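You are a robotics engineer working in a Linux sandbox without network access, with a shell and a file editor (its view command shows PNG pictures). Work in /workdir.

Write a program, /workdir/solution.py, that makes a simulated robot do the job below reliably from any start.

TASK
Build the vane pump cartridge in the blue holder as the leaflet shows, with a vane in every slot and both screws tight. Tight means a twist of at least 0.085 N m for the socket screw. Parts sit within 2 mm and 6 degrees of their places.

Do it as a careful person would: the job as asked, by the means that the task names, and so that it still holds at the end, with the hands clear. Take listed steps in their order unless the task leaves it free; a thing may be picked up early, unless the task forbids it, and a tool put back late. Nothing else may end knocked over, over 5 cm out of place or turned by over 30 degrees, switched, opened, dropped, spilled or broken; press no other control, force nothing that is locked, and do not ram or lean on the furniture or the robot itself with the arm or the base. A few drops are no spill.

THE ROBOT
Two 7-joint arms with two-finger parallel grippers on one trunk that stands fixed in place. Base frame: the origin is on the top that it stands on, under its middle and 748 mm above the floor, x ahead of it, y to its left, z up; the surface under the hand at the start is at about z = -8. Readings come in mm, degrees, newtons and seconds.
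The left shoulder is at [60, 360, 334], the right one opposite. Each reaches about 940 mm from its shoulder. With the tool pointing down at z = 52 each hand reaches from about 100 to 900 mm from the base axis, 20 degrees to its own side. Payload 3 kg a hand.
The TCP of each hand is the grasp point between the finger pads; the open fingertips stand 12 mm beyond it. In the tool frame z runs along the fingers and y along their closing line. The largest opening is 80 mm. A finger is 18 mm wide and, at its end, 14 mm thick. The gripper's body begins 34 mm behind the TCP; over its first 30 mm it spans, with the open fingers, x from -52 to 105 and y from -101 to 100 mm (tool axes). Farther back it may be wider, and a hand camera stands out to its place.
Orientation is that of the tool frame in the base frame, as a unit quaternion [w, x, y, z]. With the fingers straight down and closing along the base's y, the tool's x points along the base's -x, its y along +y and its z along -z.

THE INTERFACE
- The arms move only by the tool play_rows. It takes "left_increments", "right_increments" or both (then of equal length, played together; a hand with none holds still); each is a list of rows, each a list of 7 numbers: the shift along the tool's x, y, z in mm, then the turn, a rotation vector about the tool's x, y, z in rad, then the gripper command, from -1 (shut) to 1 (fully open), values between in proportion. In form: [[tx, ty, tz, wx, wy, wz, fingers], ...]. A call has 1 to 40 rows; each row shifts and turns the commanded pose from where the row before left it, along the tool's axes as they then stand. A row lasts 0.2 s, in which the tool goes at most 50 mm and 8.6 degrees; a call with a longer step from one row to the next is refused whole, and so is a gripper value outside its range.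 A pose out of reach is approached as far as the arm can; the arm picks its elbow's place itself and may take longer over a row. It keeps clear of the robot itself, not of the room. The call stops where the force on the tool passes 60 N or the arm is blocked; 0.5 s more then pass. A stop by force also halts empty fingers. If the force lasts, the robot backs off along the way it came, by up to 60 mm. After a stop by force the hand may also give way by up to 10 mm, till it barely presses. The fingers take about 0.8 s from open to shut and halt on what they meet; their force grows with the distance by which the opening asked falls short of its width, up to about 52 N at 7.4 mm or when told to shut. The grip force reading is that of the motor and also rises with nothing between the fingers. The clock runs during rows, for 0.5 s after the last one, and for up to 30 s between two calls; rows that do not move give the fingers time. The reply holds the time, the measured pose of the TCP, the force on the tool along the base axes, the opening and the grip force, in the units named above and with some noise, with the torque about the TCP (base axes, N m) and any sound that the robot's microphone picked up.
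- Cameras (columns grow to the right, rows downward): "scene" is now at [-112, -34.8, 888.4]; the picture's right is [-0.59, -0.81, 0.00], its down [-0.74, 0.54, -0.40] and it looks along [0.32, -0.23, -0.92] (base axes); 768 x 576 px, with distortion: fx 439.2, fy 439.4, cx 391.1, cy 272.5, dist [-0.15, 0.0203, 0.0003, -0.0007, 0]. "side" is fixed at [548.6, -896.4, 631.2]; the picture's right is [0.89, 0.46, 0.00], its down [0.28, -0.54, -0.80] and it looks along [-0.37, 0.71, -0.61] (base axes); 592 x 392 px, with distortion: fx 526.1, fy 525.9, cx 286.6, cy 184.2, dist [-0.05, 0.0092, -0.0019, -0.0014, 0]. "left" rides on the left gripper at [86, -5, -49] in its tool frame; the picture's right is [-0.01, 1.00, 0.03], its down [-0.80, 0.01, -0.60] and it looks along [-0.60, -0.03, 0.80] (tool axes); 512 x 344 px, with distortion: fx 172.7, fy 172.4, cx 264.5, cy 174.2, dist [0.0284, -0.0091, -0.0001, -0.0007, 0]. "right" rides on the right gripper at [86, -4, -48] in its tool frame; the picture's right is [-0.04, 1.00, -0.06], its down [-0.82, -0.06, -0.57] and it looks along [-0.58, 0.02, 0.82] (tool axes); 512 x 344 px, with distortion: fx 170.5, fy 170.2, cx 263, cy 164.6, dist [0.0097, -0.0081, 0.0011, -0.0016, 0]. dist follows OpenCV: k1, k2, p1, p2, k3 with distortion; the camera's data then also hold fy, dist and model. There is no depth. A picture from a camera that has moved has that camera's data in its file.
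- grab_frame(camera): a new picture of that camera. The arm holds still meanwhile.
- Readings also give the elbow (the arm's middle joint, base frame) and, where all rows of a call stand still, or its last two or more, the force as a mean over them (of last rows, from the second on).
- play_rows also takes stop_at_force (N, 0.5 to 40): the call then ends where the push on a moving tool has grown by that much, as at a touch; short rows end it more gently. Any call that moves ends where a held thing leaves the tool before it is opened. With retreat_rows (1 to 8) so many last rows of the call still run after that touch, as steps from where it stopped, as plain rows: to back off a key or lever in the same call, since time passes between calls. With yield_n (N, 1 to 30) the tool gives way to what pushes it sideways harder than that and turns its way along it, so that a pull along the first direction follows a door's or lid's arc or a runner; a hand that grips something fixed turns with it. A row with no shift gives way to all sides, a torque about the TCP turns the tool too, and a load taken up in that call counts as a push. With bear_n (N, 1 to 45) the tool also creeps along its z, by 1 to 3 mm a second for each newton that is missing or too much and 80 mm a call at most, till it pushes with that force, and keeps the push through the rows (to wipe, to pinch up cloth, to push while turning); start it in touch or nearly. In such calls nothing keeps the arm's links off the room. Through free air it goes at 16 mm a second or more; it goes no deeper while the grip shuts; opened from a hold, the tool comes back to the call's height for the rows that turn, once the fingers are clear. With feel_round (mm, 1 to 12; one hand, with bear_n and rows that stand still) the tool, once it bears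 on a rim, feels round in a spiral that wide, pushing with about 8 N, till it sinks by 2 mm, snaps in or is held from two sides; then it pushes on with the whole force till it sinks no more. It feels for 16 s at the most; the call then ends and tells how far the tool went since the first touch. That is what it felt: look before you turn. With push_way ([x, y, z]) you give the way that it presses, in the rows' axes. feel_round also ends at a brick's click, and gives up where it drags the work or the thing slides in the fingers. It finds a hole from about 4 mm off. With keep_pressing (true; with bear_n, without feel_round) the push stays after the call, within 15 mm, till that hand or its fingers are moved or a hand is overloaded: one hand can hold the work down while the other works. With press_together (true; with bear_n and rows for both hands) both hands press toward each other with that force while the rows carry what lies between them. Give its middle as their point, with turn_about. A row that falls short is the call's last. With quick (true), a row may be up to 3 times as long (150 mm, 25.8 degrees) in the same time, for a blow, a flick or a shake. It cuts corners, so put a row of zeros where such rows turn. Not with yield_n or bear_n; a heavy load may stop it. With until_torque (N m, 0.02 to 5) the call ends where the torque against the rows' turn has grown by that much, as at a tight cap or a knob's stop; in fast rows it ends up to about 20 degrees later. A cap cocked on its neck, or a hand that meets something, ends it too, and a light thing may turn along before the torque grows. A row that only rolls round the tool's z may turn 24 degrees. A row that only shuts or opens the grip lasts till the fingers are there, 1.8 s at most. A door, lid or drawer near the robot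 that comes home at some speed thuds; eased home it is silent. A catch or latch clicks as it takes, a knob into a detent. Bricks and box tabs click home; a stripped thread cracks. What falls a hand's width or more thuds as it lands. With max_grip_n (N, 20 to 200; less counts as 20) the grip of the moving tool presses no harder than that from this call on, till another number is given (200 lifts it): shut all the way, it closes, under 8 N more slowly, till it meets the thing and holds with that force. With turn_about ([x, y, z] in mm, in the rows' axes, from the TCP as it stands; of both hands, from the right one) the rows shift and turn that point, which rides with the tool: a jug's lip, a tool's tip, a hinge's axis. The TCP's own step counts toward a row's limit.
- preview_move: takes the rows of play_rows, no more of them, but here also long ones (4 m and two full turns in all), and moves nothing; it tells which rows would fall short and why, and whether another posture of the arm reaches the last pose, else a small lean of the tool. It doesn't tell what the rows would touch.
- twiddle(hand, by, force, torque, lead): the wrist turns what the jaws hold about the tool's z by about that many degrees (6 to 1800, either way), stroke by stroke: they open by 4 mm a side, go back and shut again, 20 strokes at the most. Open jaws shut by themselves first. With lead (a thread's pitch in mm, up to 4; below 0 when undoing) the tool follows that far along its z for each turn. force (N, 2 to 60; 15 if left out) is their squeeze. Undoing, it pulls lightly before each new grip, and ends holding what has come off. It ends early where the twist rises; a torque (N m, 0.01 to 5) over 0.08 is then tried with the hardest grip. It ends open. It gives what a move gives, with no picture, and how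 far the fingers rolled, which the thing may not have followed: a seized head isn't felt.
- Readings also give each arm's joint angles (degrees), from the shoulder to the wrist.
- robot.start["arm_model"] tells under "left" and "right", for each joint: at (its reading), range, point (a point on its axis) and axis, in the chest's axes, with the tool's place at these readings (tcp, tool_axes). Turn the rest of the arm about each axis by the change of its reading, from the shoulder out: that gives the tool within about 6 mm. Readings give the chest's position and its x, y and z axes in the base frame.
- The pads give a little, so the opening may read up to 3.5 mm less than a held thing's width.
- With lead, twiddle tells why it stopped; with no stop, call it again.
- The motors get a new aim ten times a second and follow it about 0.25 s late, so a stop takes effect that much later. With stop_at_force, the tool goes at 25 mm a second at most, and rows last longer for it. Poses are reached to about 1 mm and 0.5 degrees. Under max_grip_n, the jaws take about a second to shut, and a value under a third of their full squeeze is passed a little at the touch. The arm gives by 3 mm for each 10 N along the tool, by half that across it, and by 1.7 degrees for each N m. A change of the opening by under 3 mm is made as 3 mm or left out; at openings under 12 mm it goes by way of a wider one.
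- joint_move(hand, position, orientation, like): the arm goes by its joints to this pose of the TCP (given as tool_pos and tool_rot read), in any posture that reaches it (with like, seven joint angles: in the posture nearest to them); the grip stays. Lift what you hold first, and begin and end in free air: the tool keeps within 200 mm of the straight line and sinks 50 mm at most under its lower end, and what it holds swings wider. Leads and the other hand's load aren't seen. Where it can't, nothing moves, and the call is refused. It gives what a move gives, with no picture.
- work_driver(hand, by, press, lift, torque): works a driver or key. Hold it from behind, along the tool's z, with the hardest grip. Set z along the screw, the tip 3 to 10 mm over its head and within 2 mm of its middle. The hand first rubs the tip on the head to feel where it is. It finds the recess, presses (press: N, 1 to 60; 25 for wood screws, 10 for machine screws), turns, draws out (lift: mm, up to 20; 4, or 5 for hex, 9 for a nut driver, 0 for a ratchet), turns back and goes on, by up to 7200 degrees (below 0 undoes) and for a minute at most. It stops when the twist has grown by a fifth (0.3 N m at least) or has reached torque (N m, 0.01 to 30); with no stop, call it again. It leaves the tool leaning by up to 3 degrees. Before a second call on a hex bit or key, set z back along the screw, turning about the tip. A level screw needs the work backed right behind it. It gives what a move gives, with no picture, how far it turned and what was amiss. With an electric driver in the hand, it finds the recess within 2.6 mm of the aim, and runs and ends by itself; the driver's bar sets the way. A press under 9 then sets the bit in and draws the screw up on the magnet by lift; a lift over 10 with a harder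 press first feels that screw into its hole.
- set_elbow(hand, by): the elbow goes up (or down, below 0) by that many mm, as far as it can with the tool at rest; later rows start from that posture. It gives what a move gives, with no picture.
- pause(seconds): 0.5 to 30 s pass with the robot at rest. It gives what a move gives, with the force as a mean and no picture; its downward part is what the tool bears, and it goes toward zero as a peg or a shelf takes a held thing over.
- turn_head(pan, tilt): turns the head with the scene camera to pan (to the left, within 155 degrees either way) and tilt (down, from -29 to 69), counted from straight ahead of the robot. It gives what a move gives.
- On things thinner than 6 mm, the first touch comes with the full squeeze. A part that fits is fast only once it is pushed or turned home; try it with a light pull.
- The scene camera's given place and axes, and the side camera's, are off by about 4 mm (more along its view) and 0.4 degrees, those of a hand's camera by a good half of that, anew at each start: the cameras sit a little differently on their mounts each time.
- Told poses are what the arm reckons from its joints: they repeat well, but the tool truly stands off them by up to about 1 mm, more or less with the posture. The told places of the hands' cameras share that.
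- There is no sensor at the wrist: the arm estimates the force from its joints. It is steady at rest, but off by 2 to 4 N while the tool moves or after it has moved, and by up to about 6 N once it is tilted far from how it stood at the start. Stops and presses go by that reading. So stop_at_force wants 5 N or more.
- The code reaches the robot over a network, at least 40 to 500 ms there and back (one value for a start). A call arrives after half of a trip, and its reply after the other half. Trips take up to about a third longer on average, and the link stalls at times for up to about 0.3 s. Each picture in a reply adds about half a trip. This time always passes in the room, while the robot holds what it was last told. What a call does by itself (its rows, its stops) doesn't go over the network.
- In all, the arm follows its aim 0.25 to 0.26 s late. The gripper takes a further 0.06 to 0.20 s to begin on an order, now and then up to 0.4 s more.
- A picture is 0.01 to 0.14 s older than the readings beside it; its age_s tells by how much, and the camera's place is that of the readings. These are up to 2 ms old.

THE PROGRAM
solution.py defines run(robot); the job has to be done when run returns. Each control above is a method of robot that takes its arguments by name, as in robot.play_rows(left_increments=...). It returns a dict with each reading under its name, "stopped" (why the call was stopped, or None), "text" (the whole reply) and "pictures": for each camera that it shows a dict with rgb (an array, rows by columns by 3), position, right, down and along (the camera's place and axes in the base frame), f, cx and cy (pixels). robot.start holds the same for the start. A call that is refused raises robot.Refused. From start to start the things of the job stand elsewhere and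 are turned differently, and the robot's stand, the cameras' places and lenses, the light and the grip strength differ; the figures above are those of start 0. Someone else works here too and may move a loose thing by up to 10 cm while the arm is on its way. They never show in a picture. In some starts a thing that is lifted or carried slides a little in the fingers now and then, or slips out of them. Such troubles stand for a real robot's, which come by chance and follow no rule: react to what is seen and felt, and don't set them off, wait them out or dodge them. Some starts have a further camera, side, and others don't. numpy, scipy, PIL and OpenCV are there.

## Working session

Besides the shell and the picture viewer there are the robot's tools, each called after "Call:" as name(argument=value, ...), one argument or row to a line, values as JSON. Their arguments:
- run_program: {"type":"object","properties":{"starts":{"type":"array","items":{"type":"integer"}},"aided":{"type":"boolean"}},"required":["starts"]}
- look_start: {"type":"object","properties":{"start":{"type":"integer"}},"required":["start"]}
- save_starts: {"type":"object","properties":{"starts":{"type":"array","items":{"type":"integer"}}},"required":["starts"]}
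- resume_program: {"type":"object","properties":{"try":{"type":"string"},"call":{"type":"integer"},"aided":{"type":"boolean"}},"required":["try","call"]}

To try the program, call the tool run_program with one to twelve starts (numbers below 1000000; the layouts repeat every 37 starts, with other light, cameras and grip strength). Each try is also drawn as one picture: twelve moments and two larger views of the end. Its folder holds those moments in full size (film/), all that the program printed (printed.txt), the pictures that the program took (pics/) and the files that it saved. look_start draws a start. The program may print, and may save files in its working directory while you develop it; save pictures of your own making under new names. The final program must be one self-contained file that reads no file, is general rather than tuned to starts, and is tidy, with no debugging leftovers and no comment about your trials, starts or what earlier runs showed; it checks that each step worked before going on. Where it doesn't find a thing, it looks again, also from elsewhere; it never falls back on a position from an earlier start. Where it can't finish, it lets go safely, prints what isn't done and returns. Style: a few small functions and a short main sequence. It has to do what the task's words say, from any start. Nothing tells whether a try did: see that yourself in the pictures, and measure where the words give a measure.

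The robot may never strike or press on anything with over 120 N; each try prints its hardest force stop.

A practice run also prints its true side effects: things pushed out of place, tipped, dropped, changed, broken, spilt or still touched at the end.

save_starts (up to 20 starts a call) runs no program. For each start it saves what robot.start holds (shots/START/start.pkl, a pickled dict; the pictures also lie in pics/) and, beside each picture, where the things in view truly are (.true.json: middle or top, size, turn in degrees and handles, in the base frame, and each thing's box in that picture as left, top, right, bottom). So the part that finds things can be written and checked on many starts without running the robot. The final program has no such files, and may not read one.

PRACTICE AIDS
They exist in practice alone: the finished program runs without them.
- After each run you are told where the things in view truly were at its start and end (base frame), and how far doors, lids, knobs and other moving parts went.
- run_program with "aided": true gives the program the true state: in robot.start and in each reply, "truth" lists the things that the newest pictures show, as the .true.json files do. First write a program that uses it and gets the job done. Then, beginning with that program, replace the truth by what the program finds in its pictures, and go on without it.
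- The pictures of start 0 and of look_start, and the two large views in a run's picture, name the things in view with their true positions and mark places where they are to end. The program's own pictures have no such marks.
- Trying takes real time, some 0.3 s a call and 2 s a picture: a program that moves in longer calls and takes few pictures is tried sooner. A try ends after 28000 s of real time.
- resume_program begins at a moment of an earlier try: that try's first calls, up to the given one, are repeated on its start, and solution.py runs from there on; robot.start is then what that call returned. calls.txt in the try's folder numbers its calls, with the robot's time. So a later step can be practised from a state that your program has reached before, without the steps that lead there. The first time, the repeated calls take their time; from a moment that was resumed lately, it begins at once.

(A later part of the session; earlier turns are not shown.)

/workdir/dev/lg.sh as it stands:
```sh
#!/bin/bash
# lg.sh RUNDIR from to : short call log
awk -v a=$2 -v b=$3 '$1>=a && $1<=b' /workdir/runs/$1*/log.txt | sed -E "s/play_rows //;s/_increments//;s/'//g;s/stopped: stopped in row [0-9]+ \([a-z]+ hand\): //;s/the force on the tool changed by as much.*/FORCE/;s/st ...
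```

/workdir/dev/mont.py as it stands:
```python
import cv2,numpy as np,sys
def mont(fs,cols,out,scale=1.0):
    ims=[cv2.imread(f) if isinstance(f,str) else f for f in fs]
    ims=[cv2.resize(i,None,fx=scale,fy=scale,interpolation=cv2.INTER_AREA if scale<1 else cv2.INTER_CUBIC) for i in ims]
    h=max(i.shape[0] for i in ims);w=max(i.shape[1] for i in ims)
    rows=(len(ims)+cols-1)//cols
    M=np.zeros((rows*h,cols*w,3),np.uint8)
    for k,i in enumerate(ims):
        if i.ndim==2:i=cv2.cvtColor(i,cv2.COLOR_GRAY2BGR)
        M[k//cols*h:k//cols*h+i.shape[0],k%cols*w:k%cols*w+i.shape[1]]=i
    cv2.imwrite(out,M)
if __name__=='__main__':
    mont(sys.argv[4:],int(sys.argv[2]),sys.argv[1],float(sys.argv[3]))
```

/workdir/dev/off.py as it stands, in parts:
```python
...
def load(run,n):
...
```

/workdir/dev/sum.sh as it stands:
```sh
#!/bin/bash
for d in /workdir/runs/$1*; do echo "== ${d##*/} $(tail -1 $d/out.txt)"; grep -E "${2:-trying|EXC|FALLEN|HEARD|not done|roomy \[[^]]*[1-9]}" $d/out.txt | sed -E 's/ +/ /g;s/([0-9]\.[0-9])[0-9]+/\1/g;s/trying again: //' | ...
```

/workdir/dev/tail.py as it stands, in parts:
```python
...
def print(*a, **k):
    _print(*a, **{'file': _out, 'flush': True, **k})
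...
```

Call:
run_program(
  starts=[0,4,9,12,17,21,22,26,32,33,34,30],
  aided=true,
)

```text
start 0: the program ran to its end; ended at 335 s after 235 calls; force stops 0; side effects: none; picture: runs/038_start0/film.png
truly, at the start (base frame, mm): notched port plate middle [58.0, -137.0, -1.0], turned 154.0 degrees; slotted rotor middle [173.0, -261.0, 4.0], turned 164.0 degrees; cam ring middle [218.0, -117.0, 4.0], turned 91.0 degrees; hubbed pressure plate middle [459.0, -220.0, 5.0], turned 108.0 degrees; vane middle [250.0, -468.0, 9.0], turned -103.0 degrees; vane middle [285.0, -476.0, 9.0], turned -103.0 degrees; vane middle [320.0, -484.0, 9.0], turned -103.0 degrees; vane middle [355.0, -492.0, 9.0], turned -103.0 degrees; vane middle [258.0, -433.0, 9.0], turned -103.0 degrees; vane middle [293.0, -441.0, 9.0], turned -103.0 degrees; vane middle [328.0, -449.0, 9.0], turned -107.0 degrees; vane middle [363.0, -457.0, 9.0], turned -103.0 degrees; dowel pin middle [399.0, -278.0, 20.0], turned -7.0 degrees; dowel pin middle [423.0, -301.0, 20.0], turned 116.0 degrees; socket screw middle [447.0, -325.0, 22.0], turned -147.0 degrees; socket screw middle [471.0, -349.0, 22.0], turned 71.0 degrees
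truly, at the end (base frame, mm): notched port plate middle [276.0, -219.0, 11.0], turned -50.0 degrees; slotted rotor middle [276.0, -219.0, 30.0], turned 130.0 degrees; cam ring middle [276.0, -219.0, 30.0], turned 131.0 degrees; hubbed pressure plate middle [459.0, -220.0, 5.0], turned 108.0 degrees; vane middle [250.0, -468.0, 9.0], turned -103.0 degrees; vane middle [285.0, -476.0, 9.0], turned -103.0 degrees; vane middle [320.0, -484.0, 9.0], turned -103.0 degrees; vane middle [355.0, -492.0, 9.0], turned -103.0 degrees; vane middle [258.0, -433.0, 9.0], turned -103.0 degrees; vane middle [293.0, -441.0, 9.0], turned -103.0 degrees; vane middle [328.0, -449.0, 9.0], turned -107.0 degrees; vane middle [363.0, -457.0, 9.0], turned -103.0 degrees; dowel pin middle [301.0, -221.0, 27.0], turned -16.0 degrees; dowel pin middle [178.0, -229.0, -6.0], turned 122.0 degrees; socket screw middle [447.0, -325.0, 22.0], turned -147.0 degrees; socket screw middle [471.0, -349.0, 22.0], turned 71.0 degrees

start 4: the program ran to its end; ended at 793 s after 397 calls; force stops 0; side effects: none; picture: runs/038_start4/film.png
truly, at the start (base frame, mm): notched port plate middle [328.0, 255.0, 4.0], turned 94.0 degrees; slotted rotor middle [99.0, 24.0, 8.0], turned 44.0 degrees; cam ring middle [183.0, 115.0, 9.0], turned 4.0 degrees; hubbed pressure plate middle [352.0, -40.0, 10.0], turned -68.0 degrees; vane middle [147.0, -159.0, 13.0], turned -180.0 degrees; vane middle [147.0, -195.0, 13.0], turned -180.0 degrees; vane middle [148.0, -231.0, 13.0], turned 0.0 degrees; vane middle [148.0, -267.0, 13.0], turned -180.0 degrees; vane middle [183.0, -195.0, 13.0], turned -180.0 degrees; vane middle [184.0, -231.0, 13.0], turned -180.0 degrees; dowel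 pin middle [385.0, -129.0, 25.0], turned 105.0 degrees; socket screw middle [352.0, -188.0, 27.0], turned -100.0 degrees; socket screw middle [336.0, -218.0, 27.0], turned 127.0 degrees; leaflet middle [558.0, 73.0, 136.0], turned -77.0 degrees; marking blue bottle middle [668.0, -468.0, 74.0], turned -69.0 degrees; t-handle hex key middle [313.0, -258.0, 44.0], turned -29.0 degrees
truly, at the end (base frame, mm): notched port plate middle [222.0, 1.0, 16.0], turned -83.0 degrees; slotted rotor middle [221.0, 2.0, 34.0], turned 96.0 degrees; cam ring middle [221.0, 2.0, 35.0], turned 96.0 degrees; hubbed pressure plate middle [352.0, -40.0, 10.0], turned -68.0 degrees; vane middle [231.0, -114.0, 2.0], turned 169.0 degrees; vane middle [147.0, -194.0, 13.0], turned -179.0 degrees; vane middle [148.0, -229.0, 13.0], turned 1.0 degrees; vane middle [148.0, -265.0, 13.0], turned -179.0 degrees; vane middle [199.0, -72.0, -2.0], turned -76.0 degrees; vane middle [177.0, -166.0, 16.0], turned 45.0 degrees; vane middle [184.0, -229.0, 13.0], turned -179.0 degrees; vane middle [184.0, -265.0, 13.0], turned 1.0 degrees; dowel pin middle [352.0, -152.0, 26.0], turned 139.0 degrees; socket screw middle [353.0, -188.0, 27.0], turned -100.0 degrees; socket screw middle [336.0, -217.0, 27.0], turned 127.0 degrees; t-handle hex key middle [314.0, -257.0, 44.0], turned -29.0 degrees

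start 9: the program ran to its end; ended at 552 s after 394 calls; force stops 0; side effects: none; picture: runs/038_start9/film.png
truly, at the start (base frame, mm): notched port plate middle [352.0, -104.0, 3.0], turned 140.0 degrees; slotted rotor middle [113.0, -20.0, 8.0], turned -129.0 degrees; cam ring middle [206.0, -161.0, 8.0], turned -74.0 degrees; hubbed pressure plate middle [287.0, -40.0, 9.0], turned 68.0 degrees; vane middle [382.0, -334.0, 13.0], turned -94.0 degrees; vane middle [454.0, -339.0, 13.0], turned -94.0 degrees; vane middle [490.0, -342.0, 13.0], turned -94.0 degrees; vane middle [385.0, -298.0, 13.0], turned -94.0 degrees; vane middle [421.0, -301.0, 13.0], turned -94.0 degrees; vane middle [492.0, -306.0, 13.0], turned -94.0 degrees; dowel pin middle [421.0, -142.0, 24.0], turned -30.0 degrees; dowel pin middle [449.0, -161.0, 24.0], turned 44.0 degrees; socket screw middle [477.0, -180.0, 26.0], turned -117.0 degrees; socket screw middle [505.0, -199.0, 26.0], turned -179.0 degrees; leaflet middle [535.0, 62.0, 131.0], turned -26.0 degrees; t-handle hex key middle [543.0, -225.0, 43.0], turned 56.0 degrees
truly, at the end (base frame, mm): notched port plate middle [316.0, -195.0, 15.0], turned -39.0 degrees; slotted rotor middle [317.0, -194.0, 34.0], turned -129.0 degrees; cam ring middle [316.0, -194.0, 34.0], turned -38.0 degrees; hubbed pressure plate middle [317.0, -194.0, 59.0], turned -38.0 degrees; vane middle [370.0, -144.0, -3.0], turned 124.0 degrees; vane middle [416.0, -337.0, 13.0], turned -94.0 degrees; vane middle [453.0, -339.0, 13.0], turned -94.0 degrees; vane middle [412.0, -268.0, -3.0], turned -162.0 degrees; vane middle [313.0, -208.0, 34.0], turned -106.0 degrees; vane middle [419.0, -301.0, 13.0], turned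 -94.0 degrees; vane middle [455.0, -303.0, 13.0], turned -94.0 degrees; vane middle [490.0, -306.0, 13.0], turned -94.0 degrees; dowel pin middle [390.0, -216.0, 6.0], turned -7.0 degrees; socket screw middle [477.0, -179.0, 26.0], turned -114.0 degrees; socket screw middle [505.0, -199.0, 26.0], turned 169.0 degrees; t-handle hex key middle [545.0, -226.0, 43.0], turned 56.0 degrees

start 12: the program ran to its end; ended at 176 s after 147 calls; force stops 0; side effects: vp pin1 was dropped, not set down; picture: runs/038_start12/film.png
truly, at the start (base frame, mm): notched port plate middle [153.0, 0.0, 2.0], turned 59.0 degrees; slotted rotor middle [201.0, -268.0, 7.0], turned -31.0 degrees; cam ring middle [-86.0, -77.0, 7.0], turned 135.0 degrees; hubbed pressure plate middle [136.0, -162.0, 8.0], turned 86.0 degrees; vane middle [412.0, -282.0, 12.0], turned -124.0 degrees; vane middle [442.0, -302.0, 12.0], turned -124.0 degrees; vane middle [471.0, -323.0, 12.0], turned -124.0 degrees; vane middle [501.0, -343.0, 12.0], turned -124.0 degrees; vane middle [432.0, -252.0, 12.0], turned -124.0 degrees; vane middle [462.0, -273.0, 12.0], turned -124.0 degrees; vane middle [492.0, -293.0, 12.0], turned -124.0 degrees; vane middle [521.0, -313.0, 12.0], turned -124.0 degrees; dowel pin middle [475.0, -78.0, 23.0], turned 156.0 degrees; dowel pin middle [489.0, -109.0, 23.0], turned 11.0 degrees; socket screw middle [502.0, -141.0, 26.0], turned -59.0 degrees; socket screw middle [516.0, -172.0, 26.0], turned 47.0 degrees
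truly, at the end (base frame, mm): notched port plate middle [309.0, -152.0, 14.0], turned -38.0 degrees; slotted rotor middle [201.0, -267.0, 7.0], turned -29.0 degrees; cam ring middle [-86.0, -77.0, 7.0], turned 135.0 degrees; hubbed pressure plate middle [136.0, -162.0, 8.0], turned 86.0 degrees; vane middle [412.0, -282.0, 12.0], turned -124.0 degrees; vane middle [442.0, -302.0, 12.0], turned -124.0 degrees; vane middle [471.0, -323.0, 12.0], turned -124.0 degrees; vane middle [501.0, -343.0, 12.0], turned -124.0 degrees; vane middle [432.0, -252.0, 12.0], turned -124.0 degrees; vane middle [462.0, -273.0, 12.0], turned -124.0 degrees; vane middle [492.0, -293.0, 12.0], turned -124.0 degrees; vane middle [521.0, -313.0, 12.0], turned -124.0 degrees; dowel pin middle [335.0, -150.0, 30.0], turned 107.0 degrees; dowel pin middle [401.0, -127.0, -2.0], turned 80.0 degrees; socket screw middle [502.0, -140.0, 26.0], turned -59.0 degrees; socket screw middle [516.0, -171.0, 26.0], turned 47.0 degrees

start 17: the program ran to its end; ended at 249 s after 203 calls; force stops 0; side effects: vp pin1 was dropped, not set down; picture: runs/038_start17/film.png
truly, at the start (base frame, mm): notched port plate middle [165.0, 54.0, 4.0], turned 61.0 degrees; slotted rotor middle [6.0, 150.0, 8.0], turned -105.0 degrees; cam ring middle [126.0, 182.0, 9.0], turned -170.0 degrees; hubbed pressure plate middle [286.0, 29.0, 10.0], turned 70.0 degrees; vane middle [84.0, -212.0, 13.0], turned -110.0 degrees; vane middle [118.0, -224.0, 13.0], turned -110.0 degrees; vane middle [152.0, -236.0, 13.0], turned -110.0 degrees; vane middle [186.0, -248.0, 13.0], turned -110.0 degrees; vane middle [96.0, -178.0, 13.0], turned 73.0 degrees; vane middle [130.0, -190.0,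 13.0], turned -110.0 degrees; vane middle [164.0, -202.0, 13.0], turned -110.0 degrees; vane middle [198.0, -214.0, 13.0], turned -110.0 degrees; dowel pin middle [362.0, -56.0, 25.0], turned 174.0 degrees; dowel pin middle [373.0, -88.0, 25.0], turned -67.0 degrees; socket screw middle [384.0, -120.0, 27.0], turned -58.0 degrees; socket screw middle [395.0, -153.0, 27.0], turned -133.0 degrees
truly, at the end (base frame, mm): notched port plate middle [212.0, -54.0, 16.0], turned -49.0 degrees; slotted rotor middle [6.0, 150.0, 8.0], turned -105.0 degrees; cam ring middle [126.0, 182.0, 9.0], turned -170.0 degrees; hubbed pressure plate middle [286.0, 29.0, 10.0], turned 70.0 degrees; vane middle [84.0, -212.0, 13.0], turned -110.0 degrees; vane middle [118.0, -224.0, 13.0], turned -110.0 degrees; vane middle [152.0, -236.0, 13.0], turned -110.0 degrees; vane middle [186.0, -248.0, 13.0], turned -110.0 degrees; vane middle [96.0, -178.0, 13.0], turned 73.0 degrees; vane middle [130.0, -190.0, 13.0], turned -110.0 degrees; vane middle [164.0, -202.0, 13.0], turned -110.0 degrees; vane middle [198.0, -214.0, 13.0], turned -110.0 degrees; dowel pin middle [187.0, -52.0, 31.0], turned 102.0 degrees; dowel pin middle [295.0, -100.0, -1.0], turned 115.0 degrees; socket screw middle [384.0, -121.0, 27.0], turned -58.0 degrees; socket screw middle [395.0, -153.0, 27.0], turned -133.0 degrees

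start 21: the program ran to its end; ended at 489 s after 376 calls; force stops 0; side effects: vp vane7 was dropped, not set down; picture: runs/038_start21/film.png
truly, at the start (base frame, mm): notched port plate middle [213.0, 133.0, -1.0], turned -138.0 degrees; slotted rotor middle [91.0, -62.0, 3.0], turned -161.0 degrees; cam ring middle [359.0, 272.0, 4.0], turned -73.0 degrees; hubbed pressure plate middle [430.0, 59.0, 5.0], turned -58.0 degrees; dowel pin middle [402.0, -80.0, 20.0], turned 162.0 degrees; dowel pin middle [401.0, -114.0, 20.0], turned 174.0 degrees; socket screw middle [399.0, -148.0, 22.0], turned 149.0 degrees; socket screw middle [397.0, -182.0, 22.0], turned -69.0 degrees; t-handle hex key middle [394.0, -228.0, 39.0], turned -3.0 degrees; leaflet middle [637.0, -18.0, 116.0], turned -80.0 degrees; pin block middle [398.0, -152.0, 5.0], turned -93.0 degrees; vane block middle [240.0, -209.0, -1.0], turned -91.0 degrees
truly, at the end (base frame, mm): notched port plate middle [281.0, -42.0, 11.0], turned -84.0 degrees; slotted rotor middle [281.0, -41.0, 29.0], turned -84.0 degrees; cam ring middle [281.0, -41.0, 30.0], turned -84.0 degrees; hubbed pressure plate middle [406.0, 38.0, 5.0], turned -60.0 degrees; vane middle [197.0, -168.0, -7.0], turned 88.0 degrees; vane middle [219.0, -182.0, 7.0], turned -174.0 degrees; vane middle [222.0, -225.0, 8.0], turned 179.0 degrees; vane middle [222.0, -261.0, 8.0], turned 179.0 degrees; vane middle [247.0, -73.0, 5.0], turned -151.0 degrees; vane middle [259.0, -189.0, 8.0], turned 179.0 degrees; vane middle [258.0, -226.0, 8.0], turned 179.0 degrees; vane middle [257.0, -205.0, 7.0], turned -167.0 degrees; dowel pin middle [262.0, -25.0, 27.0], turned -128.0 degrees; dowel pin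 middle [395.0, -20.0, -6.0], turned 28.0 degrees; socket screw middle [284.0, -66.0, 40.0], turned 165.0 degrees; socket screw middle [369.0, -51.0, -5.0], turned -29.0 degrees

start 22: the program ran to its end; ended at 26 s after 8 calls; force stops 0; side effects: none; picture: runs/038_start22/film.png
truly, at the start (base frame, mm): notched port plate middle [158.0, -28.0, 5.0], turned -69.0 degrees; slotted rotor middle [163.0, 131.0, 10.0], turned 118.0 degrees; cam ring middle [346.0, -163.0, 10.0], turned 75.0 degrees; hubbed pressure plate middle [298.0, -29.0, 11.0], turned -164.0 degrees; vane middle [224.0, -400.0, 15.0], turned -171.0 degrees; vane middle [230.0, -435.0, 15.0], turned -171.0 degrees; vane middle [236.0, -471.0, 15.0], turned -171.0 degrees; vane middle [242.0, -506.0, 15.0], turned -171.0 degrees; vane middle [260.0, -394.0, 15.0], turned -171.0 degrees; vane middle [266.0, -430.0, 15.0], turned 10.0 degrees; vane middle [271.0, -465.0, 15.0], turned -171.0 degrees; vane middle [277.0, -501.0, 15.0], turned -171.0 degrees; dowel pin middle [422.0, -328.0, 26.0], turned 134.0 degrees; dowel pin middle [408.0, -359.0, 26.0], turned 65.0 degrees; socket screw middle [394.0, -390.0, 28.0], turned -146.0 degrees; socket screw middle [380.0, -421.0, 28.0], turned -73.0 degrees
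truly, at the end (base frame, mm): notched port plate middle [158.0, -28.0, 5.0], turned -69.0 degrees; slotted rotor middle [163.0, 131.0, 10.0], turned 118.0 degrees; cam ring middle [346.0, -163.0, 10.0], turned 75.0 degrees; hubbed pressure plate middle [298.0, -29.0, 11.0], turned -164.0 degrees; dowel pin middle [422.0, -328.0, 26.0], turned 134.0 degrees; dowel pin middle [408.0, -359.0, 26.0], turned 65.0 degrees; socket screw middle [394.0, -390.0, 28.0], turned -146.0 degrees; socket screw middle [380.0, -421.0, 28.0], turned -73.0 degrees

start 26: the program ran to its end; ended at 176 s after 95 calls; force stops 0; side effects: none; picture: runs/038_start26/film.png
truly, at the start (base frame, mm): notched port plate middle [120.0, 240.0, 0.0], turned 116.0 degrees; slotted rotor middle [412.0, -17.0, 4.0], turned -94.0 degrees; cam ring middle [262.0, 98.0, 5.0], turned -155.0 degrees; hubbed pressure plate middle [386.0, 192.0, 6.0], turned -132.0 degrees; vane middle [169.0, -196.0, 9.0], turned -168.0 degrees; vane middle [177.0, -231.0, 9.0], turned -168.0 degrees; vane middle [184.0, -266.0, 9.0], turned -168.0 degrees; vane middle [192.0, -301.0, 9.0], turned -168.0 degrees; vane middle [205.0, -188.0, 9.0], turned -168.0 degrees; vane middle [212.0, -223.0, 9.0], turned -170.0 degrees; vane middle [220.0, -259.0, 9.0], turned -168.0 degrees; vane middle [227.0, -294.0, 9.0], turned -168.0 degrees; dowel pin middle [359.0, -148.0, 21.0], turned 120.0 degrees; dowel pin middle [369.0, -180.0, 21.0], turned 128.0 degrees; socket screw middle [380.0, -213.0, 23.0], turned 99.0 degrees; socket screw middle [390.0, -245.0, 23.0], turned 21.0 degrees
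truly, at the end (base frame, mm): notched port plate middle [120.0, 240.0, 0.0], turned 116.0 degrees; slotted rotor middle [412.0, -17.0, 4.0], turned -94.0 degrees; cam ring middle [262.0, 98.0, 5.0], turned -155.0 degrees; hubbed pressure plate middle [386.0, 192.0, 6.0], turned -132.0 degrees; vane middle [169.0, -196.0, 9.0], turned -168.0 degrees; vane middle [177.0, -231.0, 9.0], turned -168.0 degrees; vane middle [184.0, -266.0, 9.0], turned -168.0 degrees; vane middle [192.0, -301.0, 9.0], turned -168.0 degrees; vane middle [205.0, -188.0, 9.0], turned -168.0 degrees; vane middle [212.0, -223.0, 9.0], turned -170.0 degrees; vane middle [220.0, -259.0, 9.0], turned -168.0 degrees; vane middle [227.0, -294.0, 9.0], turned -168.0 degrees; dowel pin middle [359.0, -148.0, 21.0], turned 120.0 degrees; socket screw middle [380.0, -213.0, 23.0], turned 99.0 degrees; socket screw middle [390.0, -245.0, 23.0], turned 21.0 degrees; vane block middle [198.0, -245.0, 0.0], turned -78.0 degrees

start 32: the program ran to its end; ended at 497 s after 415 calls; force stops 0; side effects: vp vane3 was dropped, not set down; picture: runs/038_start32/film.png
truly, at the start (base frame, mm): notched port plate middle [216.0, -257.0, -2.0], turned -157.0 degrees; slotted rotor middle [128.0, -94.0, 3.0], turned -28.0 degrees; cam ring middle [400.0, -29.0, 3.0], turned -48.0 degrees; hubbed pressure plate middle [319.0, -40.0, 4.0], turned 116.0 degrees; vane middle [282.0, -412.0, 8.0], turned -125.0 degrees; vane middle [311.0, -432.0, 8.0], turned -125.0 degrees; vane middle [341.0, -453.0, 8.0], turned 54.0 degrees; vane middle [371.0, -473.0, 8.0], turned -121.0 degrees; vane middle [302.0, -382.0, 8.0], turned -125.0 degrees; vane middle [332.0, -403.0, 8.0],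 turned -125.0 degrees; vane middle [361.0, -423.0, 8.0], turned -125.0 degrees; vane middle [391.0, -444.0, 8.0], turned -125.0 degrees; dowel pin middle [429.0, -166.0, 19.0], turned -11.0 degrees; dowel pin middle [444.0, -197.0, 19.0], turned -108.0 degrees; socket screw middle [458.0, -228.0, 21.0], turned -67.0 degrees; socket screw middle [473.0, -258.0, 21.0], turned 55.0 degrees
truly, at the end (base frame, mm): notched port plate middle [289.0, -177.0, 10.0], turned -45.0 degrees; slotted rotor middle [290.0, -177.0, 29.0], turned -134.0 degrees; cam ring middle [289.0, -178.0, 29.0], turned -44.0 degrees; hubbed pressure plate middle [289.0, -178.0, 54.0], turned 135.0 degrees; vane middle [281.0, -411.0, 8.0], turned -124.0 degrees; vane middle [311.0, -432.0, 8.0], turned -124.0 degrees; vane middle [366.0, -238.0, -8.0], turned 41.0 degrees; vane middle [353.0, -271.0, -8.0], turned -92.0 degrees; vane middle [302.0, -382.0, 8.0], turned -124.0 degrees; vane middle [331.0, -402.0, 8.0], turned -124.0 degrees; vane middle [364.0, -209.0, -8.0], turned -149.0 degrees; vane middle [365.0, -76.0, -8.0], turned 173.0 degrees; dowel pin middle [315.0, -179.0, 26.0], turned -79.0 degrees; dowel pin middle [173.0, -199.0, -7.0], turned -8.0 degrees; socket screw middle [375.0, -355.0, -6.0], turned -5.0 degrees; socket screw middle [473.0, -258.0, 21.0], turned 53.0 degrees

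start 33: the program ran to its end; ended at 42 s after 21 calls; force stops 0; side effects: none; picture: runs/038_start33/film.png
truly, at the start (base frame, mm): notched port plate middle [163.0, 99.0, 5.0], turned -6.0 degrees; slotted rotor middle [100.0, -14.0, 10.0], turned 18.0 degrees; cam ring middle [-57.0, -96.0, 10.0], turned 131.0 degrees; hubbed pressure plate middle [287.0, -24.0, 11.0], turned 102.0 degrees; vane middle [235.0, -324.0, 15.0], turned -126.0 degrees; vane middle [256.0, -295.0, 15.0], turned 58.0 degrees; vane middle [285.0, -316.0, 15.0], turned -126.0 degrees; vane middle [314.0, -337.0, 15.0], turned -126.0 degrees; vane middle [344.0, -359.0, 15.0], turned -126.0 degrees; dowel pin middle [348.0, -123.0, 26.0], turned -116.0 degrees; dowel pin middle [374.0, -145.0, 26.0], turned -37.0 degrees; socket screw middle [400.0, -167.0, 29.0], turned -47.0 degrees; socket screw middle [426.0, -188.0, 29.0], turned -117.0 degrees; leaflet middle [433.0, 107.0, 137.0], turned -51.0 degrees; t-handle hex key middle [462.0, -218.0, 45.0], turned 50.0 degrees; pin block middle [403.0, -169.0, 12.0], turned -39.0 degrees
truly, at the end (base frame, mm): notched port plate middle [163.0, 99.0, 5.0], turned -6.0 degrees; slotted rotor middle [100.0, -14.0, 10.0], turned 18.0 degrees; cam ring middle [-57.0, -96.0, 10.0], turned 131.0 degrees; hubbed pressure plate middle [287.0, -24.0, 11.0], turned 102.0 degrees; vane middle [235.0, -324.0, 15.0], turned -126.0 degrees; vane middle [264.0, -346.0, 15.0], turned -128.0 degrees; vane middle [293.0, -367.0, 15.0], turned -126.0 degrees; vane middle [322.0, -388.0, 15.0], turned -126.0 degrees; vane middle [256.0, -295.0, 15.0], turned 58.0 degrees; vane middle [285.0, -316.0, 15.0], turned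 -126.0 degrees; vane middle [314.0, -337.0, 15.0], turned -126.0 degrees; vane middle [344.0, -359.0, 15.0], turned -126.0 degrees; dowel pin middle [348.0, -123.0, 26.0], turned -116.0 degrees; dowel pin middle [374.0, -145.0, 26.0], turned -37.0 degrees; socket screw middle [400.0, -167.0, 29.0], turned -47.0 degrees; socket screw middle [426.0, -188.0, 29.0], turned -117.0 degrees

start 34: the program ran to its end; ended at 660 s after 447 calls; force stops 0; side effects: vp vane4 was dropped, not set down; picture: runs/038_start34/film.png
truly, at the start (base frame, mm): notched port plate middle [263.0, -403.0, 4.0], turned 20.0 degrees; slotted rotor middle [138.0, -201.0, 9.0], turned -141.0 degrees; cam ring middle [165.0, -102.0, 9.0], turned 169.0 degrees; hubbed pressure plate middle [241.0, -262.0, 10.0], turned -1.0 degrees; vane middle [367.0, -310.0, 14.0], turned -158.0 degrees; vane middle [380.0, -344.0, 14.0], turned -158.0 degrees; vane middle [394.0, -377.0, 14.0], turned -154.0 degrees; vane middle [407.0, -410.0, 14.0], turned -158.0 degrees; vane middle [400.0, -297.0, 14.0], turned -158.0 degrees; vane middle [414.0, -330.0, 14.0], turned -158.0 degrees; vane middle [427.0, -364.0, 14.0], turned 25.0 degrees; vane middle [441.0, -397.0, 14.0], turned -158.0 degrees; dowel pin middle [452.0, -247.0, 25.0], turned 116.0 degrees; dowel pin middle [486.0, -252.0, 25.0], turned 91.0 degrees; socket screw middle [519.0, -256.0, 27.0], turned 35.0 degrees; socket screw middle [553.0, -261.0, 27.0], turned -29.0 degrees
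truly, at the end (base frame, mm): notched port plate middle [322.0, -197.0, 16.0], turned -42.0 degrees; slotted rotor middle [244.0, -148.0, 9.0], turned 175.0 degrees; cam ring middle [322.0, -197.0, 35.0], turned 140.0 degrees; hubbed pressure plate middle [272.0, -292.0, 10.0], turned 40.0 degrees; vane middle [49.0, -19.0, -2.0], turned 150.0 degrees; vane middle [381.0, -344.0, 14.0], turned -158.0 degrees; vane middle [394.0, -378.0, 14.0], turned -157.0 degrees; vane middle [408.0, -412.0, 14.0], turned -158.0 degrees; vane middle [285.0, -243.0, -2.0], turned -145.0 degrees; vane middle [414.0, -331.0, 14.0], turned -158.0 degrees; vane middle [421.0, -273.0, -2.0], turned 74.0 degrees; vane middle [437.0, -317.0, -2.0], turned 154.0 degrees; dowel pin middle [297.0, -198.0, 32.0], turned 111.0 degrees; dowel pin middle [486.0, -251.0, 25.0], turned 80.0 degrees; socket screw middle [422.0, -198.0, 1.0], turned -115.0 degrees; socket screw middle [552.0, -261.0, 27.0], turned -26.0 degrees

start 30: the program ran to its end; ended at 582 s after 358 calls; force stops 0; side effects: vp vane4 was dropped, not set down; picture: runs/038_start30/film.png
truly, at the start (base frame, mm): notched port plate middle [327.0, 122.0, -1.0], turned -28.0 degrees; slotted rotor middle [203.0, 20.0, 4.0], turned -103.0 degrees; cam ring middle [391.0, -77.0, 4.0], turned 111.0 degrees; hubbed pressure plate middle [80.0, 201.0, 5.0], turned -147.0 degrees; vane middle [113.0, -129.0, 9.0], turned 153.0 degrees; vane middle [97.0, -162.0, 9.0], turned 153.0 degrees; vane middle [80.0, -194.0, 9.0], turned 153.0 degrees; vane middle [64.0, -226.0, 9.0], turned 153.0 degrees; vane middle [145.0, -146.0, 9.0], turned 153.0 degrees; vane middle [129.0, -178.0, 9.0],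 turned 153.0 degrees; vane middle [112.0, -210.0, 9.0], turned 153.0 degrees; vane middle [96.0, -242.0, 9.0], turned 153.0 degrees; dowel pin middle [339.0, -226.0, 20.0], turned -26.0 degrees; dowel pin middle [328.0, -258.0, 20.0], turned 173.0 degrees; socket screw middle [316.0, -290.0, 22.0], turned 44.0 degrees; socket screw middle [305.0, -322.0, 22.0], turned 1.0 degrees
truly, at the end (base frame, mm): notched port plate middle [229.0, -79.0, 11.0], turned -88.0 degrees; slotted rotor middle [229.0, -79.0, 30.0], turned -88.0 degrees; cam ring middle [229.0, -78.0, 30.0], turned 91.0 degrees; hubbed pressure plate middle [80.0, 201.0, 5.0], turned -147.0 degrees; vane middle [162.0, -117.0, -7.0], turned -100.0 degrees; vane middle [96.0, -162.0, 9.0], turned 154.0 degrees; vane middle [80.0, -194.0, 9.0], turned 154.0 degrees; vane middle [64.0, -227.0, 9.0], turned 154.0 degrees; vane middle [170.0, -135.0, 4.0], turned -174.0 degrees; vane middle [129.0, -178.0, 9.0], turned 154.0 degrees; vane middle [112.0, -210.0, 9.0], turned 154.0 degrees; vane middle [96.0, -243.0, 9.0], turned 154.0 degrees; dowel pin middle [247.0, -97.0, 27.0], turned 71.0 degrees; dowel pin middle [255.0, -144.0, 4.0], turned 167.0 degrees; socket screw middle [317.0, -289.0, 22.0], turned 44.0 degrees; socket screw middle [305.0, -321.0, 22.0], turned 1.0 degrees
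```

```bash
cd /workdir; dev/sum.sh 038 'trying again: (the [a-z]+ hand|no|the fingers|.*not|.*cannot)|EXC|FALLEN at' 230
```

```text
== 038_start0 calls 235 cpu 15
 FALLEN at [ 178. -229. 2.5] tilt 90
the cam ring is not where it was
EXC _answer:54 < call:68 < g:1178 < take_posture:433 < flip:442 < engage:611 < fetch:877 < take:933 < install:1037 < persist:1009 < put:1266 < _run:1276 < run:1213 Refused('it found no way there; nothing moved')
== 038_start12 calls 147 cpu 20
 FALLEN at [ 401. -127. 3.1] tilt 90
 FALLEN at [ 201. -267. 12.1] tilt 0
the left hand finds no way to [-125. -140. 38.]
the left hand finds no way to [-119. -131. 38.]
the left hand finds no way to [-114. -121. 38.]
the left hand finds no way to [-108. -111. 38.]
the left hand finds no way to [-102. -100. 38.]
the left hand finds no way to [-88. -81. 48.]
the left hand finds no way to [-89. -93. 48.]
EXC give_up:561 < travel:589 < look_at:625 < fetch:879 < take:936 < install:1037 < persist:1009 < put:1266 < _run:1273 < run:1213 OutOfReach('the left hand finds no way to [-159. -96. 38.]')
== 038_start17 calls 203 cpu 19
 FALLEN at [ 295. -100. 2.9] tilt 90
the right hand finds no way to [ 36. 184. 52.]
the right hand finds no way to [ -3. 158. 52.]
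the right hand finds no way to [ 5. 150. 52.]
the right hand finds no way to [ -3. 141. 52.]
the right hand finds no way to [-11. 132. 52.]
the right hand finds no way to [ 5. 150. 52.]
the right hand finds no way to [ 6. 151. 16.]
EXC give_up:561 < pick:894 < fetch:885 < take:933 < install:1037 < persist:1009 < put:1266 < _run:1272 < run:1213 OutOfReach('the right hand finds no way to [ 6. 151. 16.]')
== 038_start21 calls 376 cpu 14
 FALLEN at [399. -14. 2.7] tilt 90
 FALLEN at [ 197. -168. 1.7] tilt 90
 FALLEN at [247. -73. 13.7] tilt 90
 FALLEN at [ 257. -205. 15.7] tilt 90
 FALLEN at [ 219. -182. 15.7] tilt 90
 FALLEN at [406. 38. 13.7] tilt 0
2x  FALLEN at [369. -51. 3.7] tilt 87
== 038_start22 calls 8 cpu 19
EXC survey:678 < find_everything:694 < _run:1264 < run:1213 Trouble('the things on the table were not found')
== 038_start26 calls 95 cpu 42
the right hand finds no way to [118. 242. 13.]
the right hand finds no way to [119. 243. 13.]
the right hand finds no way to [117. 242. 13.]
the right hand finds no way to [117. 241. 13.]
the right hand finds no way to [120. 242. 13.]
2x no hand can take the port plate
EXC give_up:561 < travel:589 < look_at:625 < fetch:879 < take:936 < install:1037 < persist:1009 < put:1266 < _run:1269 < run:1213 OutOfReach('the left hand finds no way to [124. 231. 35.]')
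== 038_start30 calls 358 cpu 128
 FALLEN at [ 255. -144. 11.8] tilt 62
 FALLEN at [ 170. -135. 11.8] tilt 1
 FALLEN at [ 162. -117. 0.8] tilt 90
7x no hand can take the vane
EXC take:938 < install:1037 < persist:1009 < put:1266 < _run:1276 < run:1213 Missing('no hand can take the vane')
== 038_start32 calls 415 cpu 13
 FALLEN at [ 173. -199. 3.4] tilt 90
the rotor does not go into its place
 FALLEN at [365. -76. 2.4] tilt 90
 FALLEN at [ 351. -270. 2.4] tilt 90
2x  FALLEN at [ 364. -209. 2.4] tilt 90
 FALLEN at [ 473. -258. 31.4] tilt 0
 FALLEN at [ 375. -355. 4.4] tilt 87
== 038_start33 calls 21 cpu 14
EXC locate:706 < calibrate:739 < find_everything:697 < _run:1264 < run:1213 Missing('the holder is not where it was')
== 038_start34 calls 447 cpu 35
 FALLEN at [ 487. -251. 29.2] tilt 0
the left hand finds no way to [ 132. -212. 52.]
 FALLEN at [ 244. -148. 13.2] tilt 0
 FALLEN at [ 244. -265. 2.2] tilt 90
 FALLEN at [ 285. -243. 2.2] tilt 90
 FALLEN at [ 437. -317. 2.2] tilt 90
 FALLEN at [ 421. -273. 2.2] tilt 90
the pressure plate is not where it was
 FALLEN at [ 272. -292. 14.2] tilt 0
 FALLEN at [ 554. -260. 31.2] tilt 0
 FALLEN at [ 422. -198. 5.2] tilt 87
== 038_start4 calls 397 cpu 126
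 FALLEN at [ 385. -129. 28.7] tilt 0
 FALLEN at [ 352. -152. 29.7] tilt 90
 FALLEN at [199. -72. 1.7] tilt 90
 FALLEN at [ 177. -166. 19.7] tilt 90
 FALLEN at [199. -72. 1.7] tilt 90
no hand can take the vane
the fingers closed to 0.0 mm on the vane
5x no hand can take the vane
EXC take:938 < install:1037 < persist:1009 < put:1266 < _run:1276 < run:1213 Missing('no hand can take the vane')
== 038_start9 calls 394 cpu 17
 FALLEN at [ 390. -216. 11.5] tilt 113
the rotor is not where it was
 FALLEN at [ 455. -303. 18.5] tilt 6
 FALLEN at [ 412. -268. 2.5] tilt 90
 FALLEN at [ 370. -144. 2.5] tilt 90
 FALLEN at [ 505. -199. 31.5] tilt 1
 FALLEN at [ 478. -180. 31.5] tilt 0
 FALLEN at [ 545. -226. 48.5] tilt 3
```

```bash
cd /workdir; head -5 runs/038_start22/out.txt | cut -c1-300; head -5 runs/038_start33/out.txt | cut -c1-300; ls runs/038_start22/pics runs/038_start33/pics; python3 dev/mont.py out/m.png 2 1 $(ls runs/038_start22/pics/*scene.png | sed -n 2p) $(ls runs/038_start33/pics/*scene.png | sed -n 2p)
```

```text
survey {}
survey {}
survey {}
EXC survey:678 < find_everything:694 < _run:1264 < run:1213 Trouble('the things on the table were not found')
calls 8 cpu 19
survey {'holde': (0.41, 236, -176, -44), 'vane ': (0.67, 290, -344, -34), 'pin b': (0.71, 404, -168, -40), 'port ': (0.69, 162, 104, -5), 'press': (0.51, 286, -20, -75), 'cam r': (0.51, -62, -94, -50), 'rotor': (0.45, 96, -12, 20)}
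survey {'holde': (0.41, 236, -176, -44), 'vane ': (0.67, 290, -344, -34), 'pin b': (0.71, 404, -168, -40), 'port ': (0.69, 162, 104, -5), 'press': (0.51, 286, -20, -75), 'cam r': (0.51, -62, -94, -50), 'rotor': (0.45, 96, -12, 20)}
survey {'holde': (0.41, 236, -176, -44), 'vane ': (0.67, 290, -344, -34), 'pin b': (0.71, 404, -168, -40), 'port ': (0.69, 162, 104, -5), 'press': (0.55, 286, -24, -80), 'cam r': (0.51, -62, -94, -50), 'rotor': (0.45, 96, -12, 20)}
#13#17#21 locate holder 0.21 0.3 moved [-17.  -10.4  -2.2 -89.7]
EXC locate:706 < calibrate:739 < find_everything:697 < _run:1264 < run:1213 Missing('the holder is not where it was')
runs/038_start22/pics:
000_left.json
000_left.png
000_right.json
000_right.png
000_scene.json
000_scene.png
000_side.json
000_side.png
005_scene.json
005_scene.png
008_scene.json
008_scene.png
011_scene.json
011_scene.png

runs/038_start33/pics:
000_left.json
000_left.png
000_right.json
000_right.png
000_scene.json
000_scene.png
000_side.json
000_side.png
005_scene.json
005_scene.png
008_scene.json
008_scene.png
011_scene.json
011_scene.png
018_left.json
018_left.png
022_left.json
022_left.png
027_left.json
027_left.png
```

View /workdir/out/m.png

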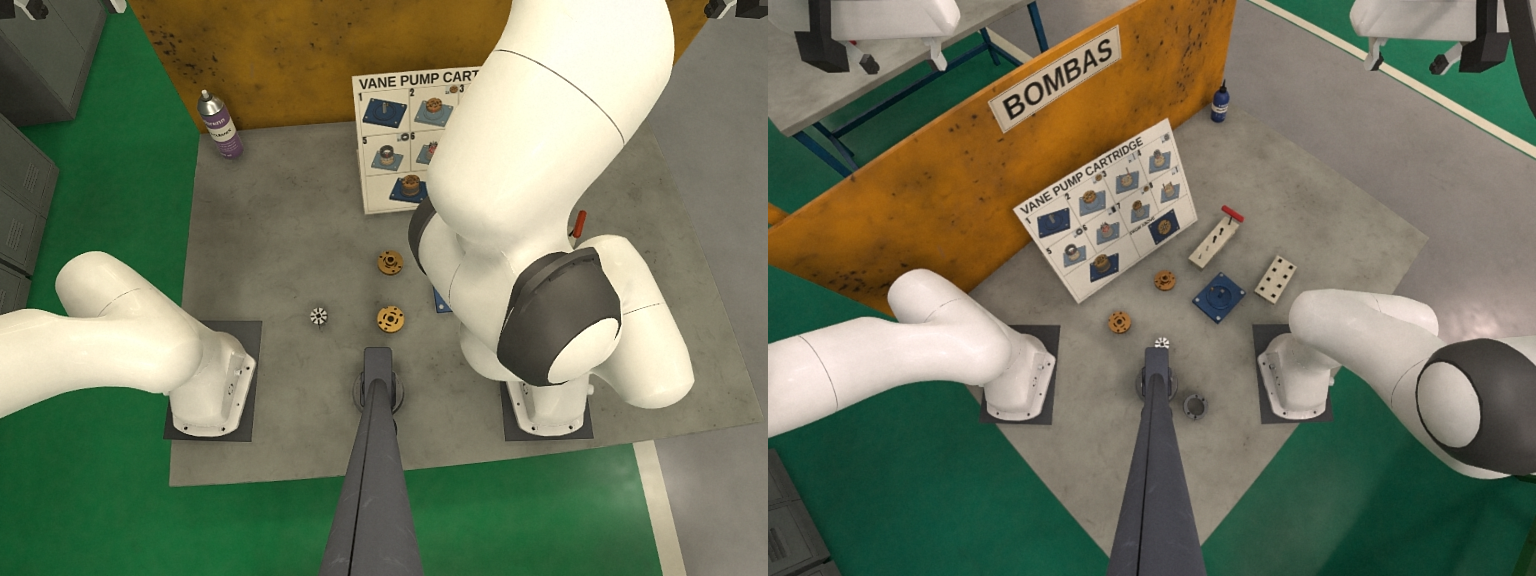

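```bash
cd /workdir; dev/lg.sh 038_start22 1 2 j; python3 - <<'E'
import pickle,numpy as np
for n in range(37):
    s=pickle.load(open(f'shots/{n}/start.pkl','rb'))
    for h in ('left','right'):
        q=s[h+'_joint angles']
        if abs(q[2])>25 or abs(q[4])>25 or n==22: print(n,h,np.round(s[h+'_tool_pos']),np.round(q))
E
dev/lg.sh 038_start33 9 21 j | grep -v preview; python3 dev/mont.py out/m.png 3 1 runs/038_start33/pics/0{18,22,27}_left.png
```

```text
1 3.8 {right: 15} [330.2, -329.6, 619.2] [-0.1, -2.3, -0.5] 79.9 [-76.4, -62.2, 28.1, 109.6, 30.6, 125.3, -43.5] {} 
2 8.0 {left: 17} [330.2, 330.5, 619.2] [1.1, -0.7, -1.8] 79.9 [38.5, -45.4, -15.2, 112.9, -11.4, 111.1, 23.5] {} 
19 left [540. 152. 264.] [ 62.   0. -39. 129.   0.  51.  23.]
22 left [556. -65. 326.] [38. 19.  3. 94. -1. 67. 41.]
22 right [  69. -780.  269.] [-87. -17.  -2. 147.  -1.  50. -88.]
27 left [480. -71. 345.] [ -8.  16.  59. 105. -15.  67.  56.]
28 right [ 320. -473.  320.] [  5. -56. -26. 162. -22.  72.  -4.]
9 29.1 {left: 11} [249.9, 89.0, 400.6] [2.1, 0.5, 0.6] 79.9 [42.2, -42.6, 10.2, 146.4, 7.1, 75.9, 48.0] {} 
11 33.9 {left: 20} [248.0, -218.4, 153.5] [2.4, -0.3, -0.4] 0.0 [48.4, 25.9, 24.7, 114.0, -15.7, 43.5, 7.4] {} 
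12 35.1 {left: 3} [248.2, -218.4, 153.6] [2.3, 0.1, -0.3] 0.0 [48.4, 25.9, 24.7, 113.9, -15.6, 43.5, 7.4] {} 
13 None grab_frame {camera: left} {taken: } 
15 37.2 {left: 5} [241.1, -195.6, 81.0] [1.1, 1.7, -0.8] 40.1 [51.3, 30.7, 20.1, 119.0, -18.2, 33.2, 9.1] {} 
16 38.5 {left: 3} [241.2, -195.6, 81.2] [1.3, 1.8, -0.9] 40.1 [51.2, 30.7, 20.1, 119.0, -18.2, 33.2, 9.1] {} 
17 None grab_frame {camera: left} {taken: } 
19 40.1 {left: 3} [253.2, -239.2, 81.1] [1.2, -0.3, -1.2] 79.9 [53.6, 36.5, 19.3, 108.4, -18.7, 38.3, 9.2] {} 
20 41.4 {left: 3} [253.2, -239.1, 81.2] [1.2, -0.4, -1.3] 79.9 [53.6, 36.4, 19.3, 108.5, -18.8, 38.2, 9.2] {} 
21 None grab_frame {camera: left} {taken: } 
```

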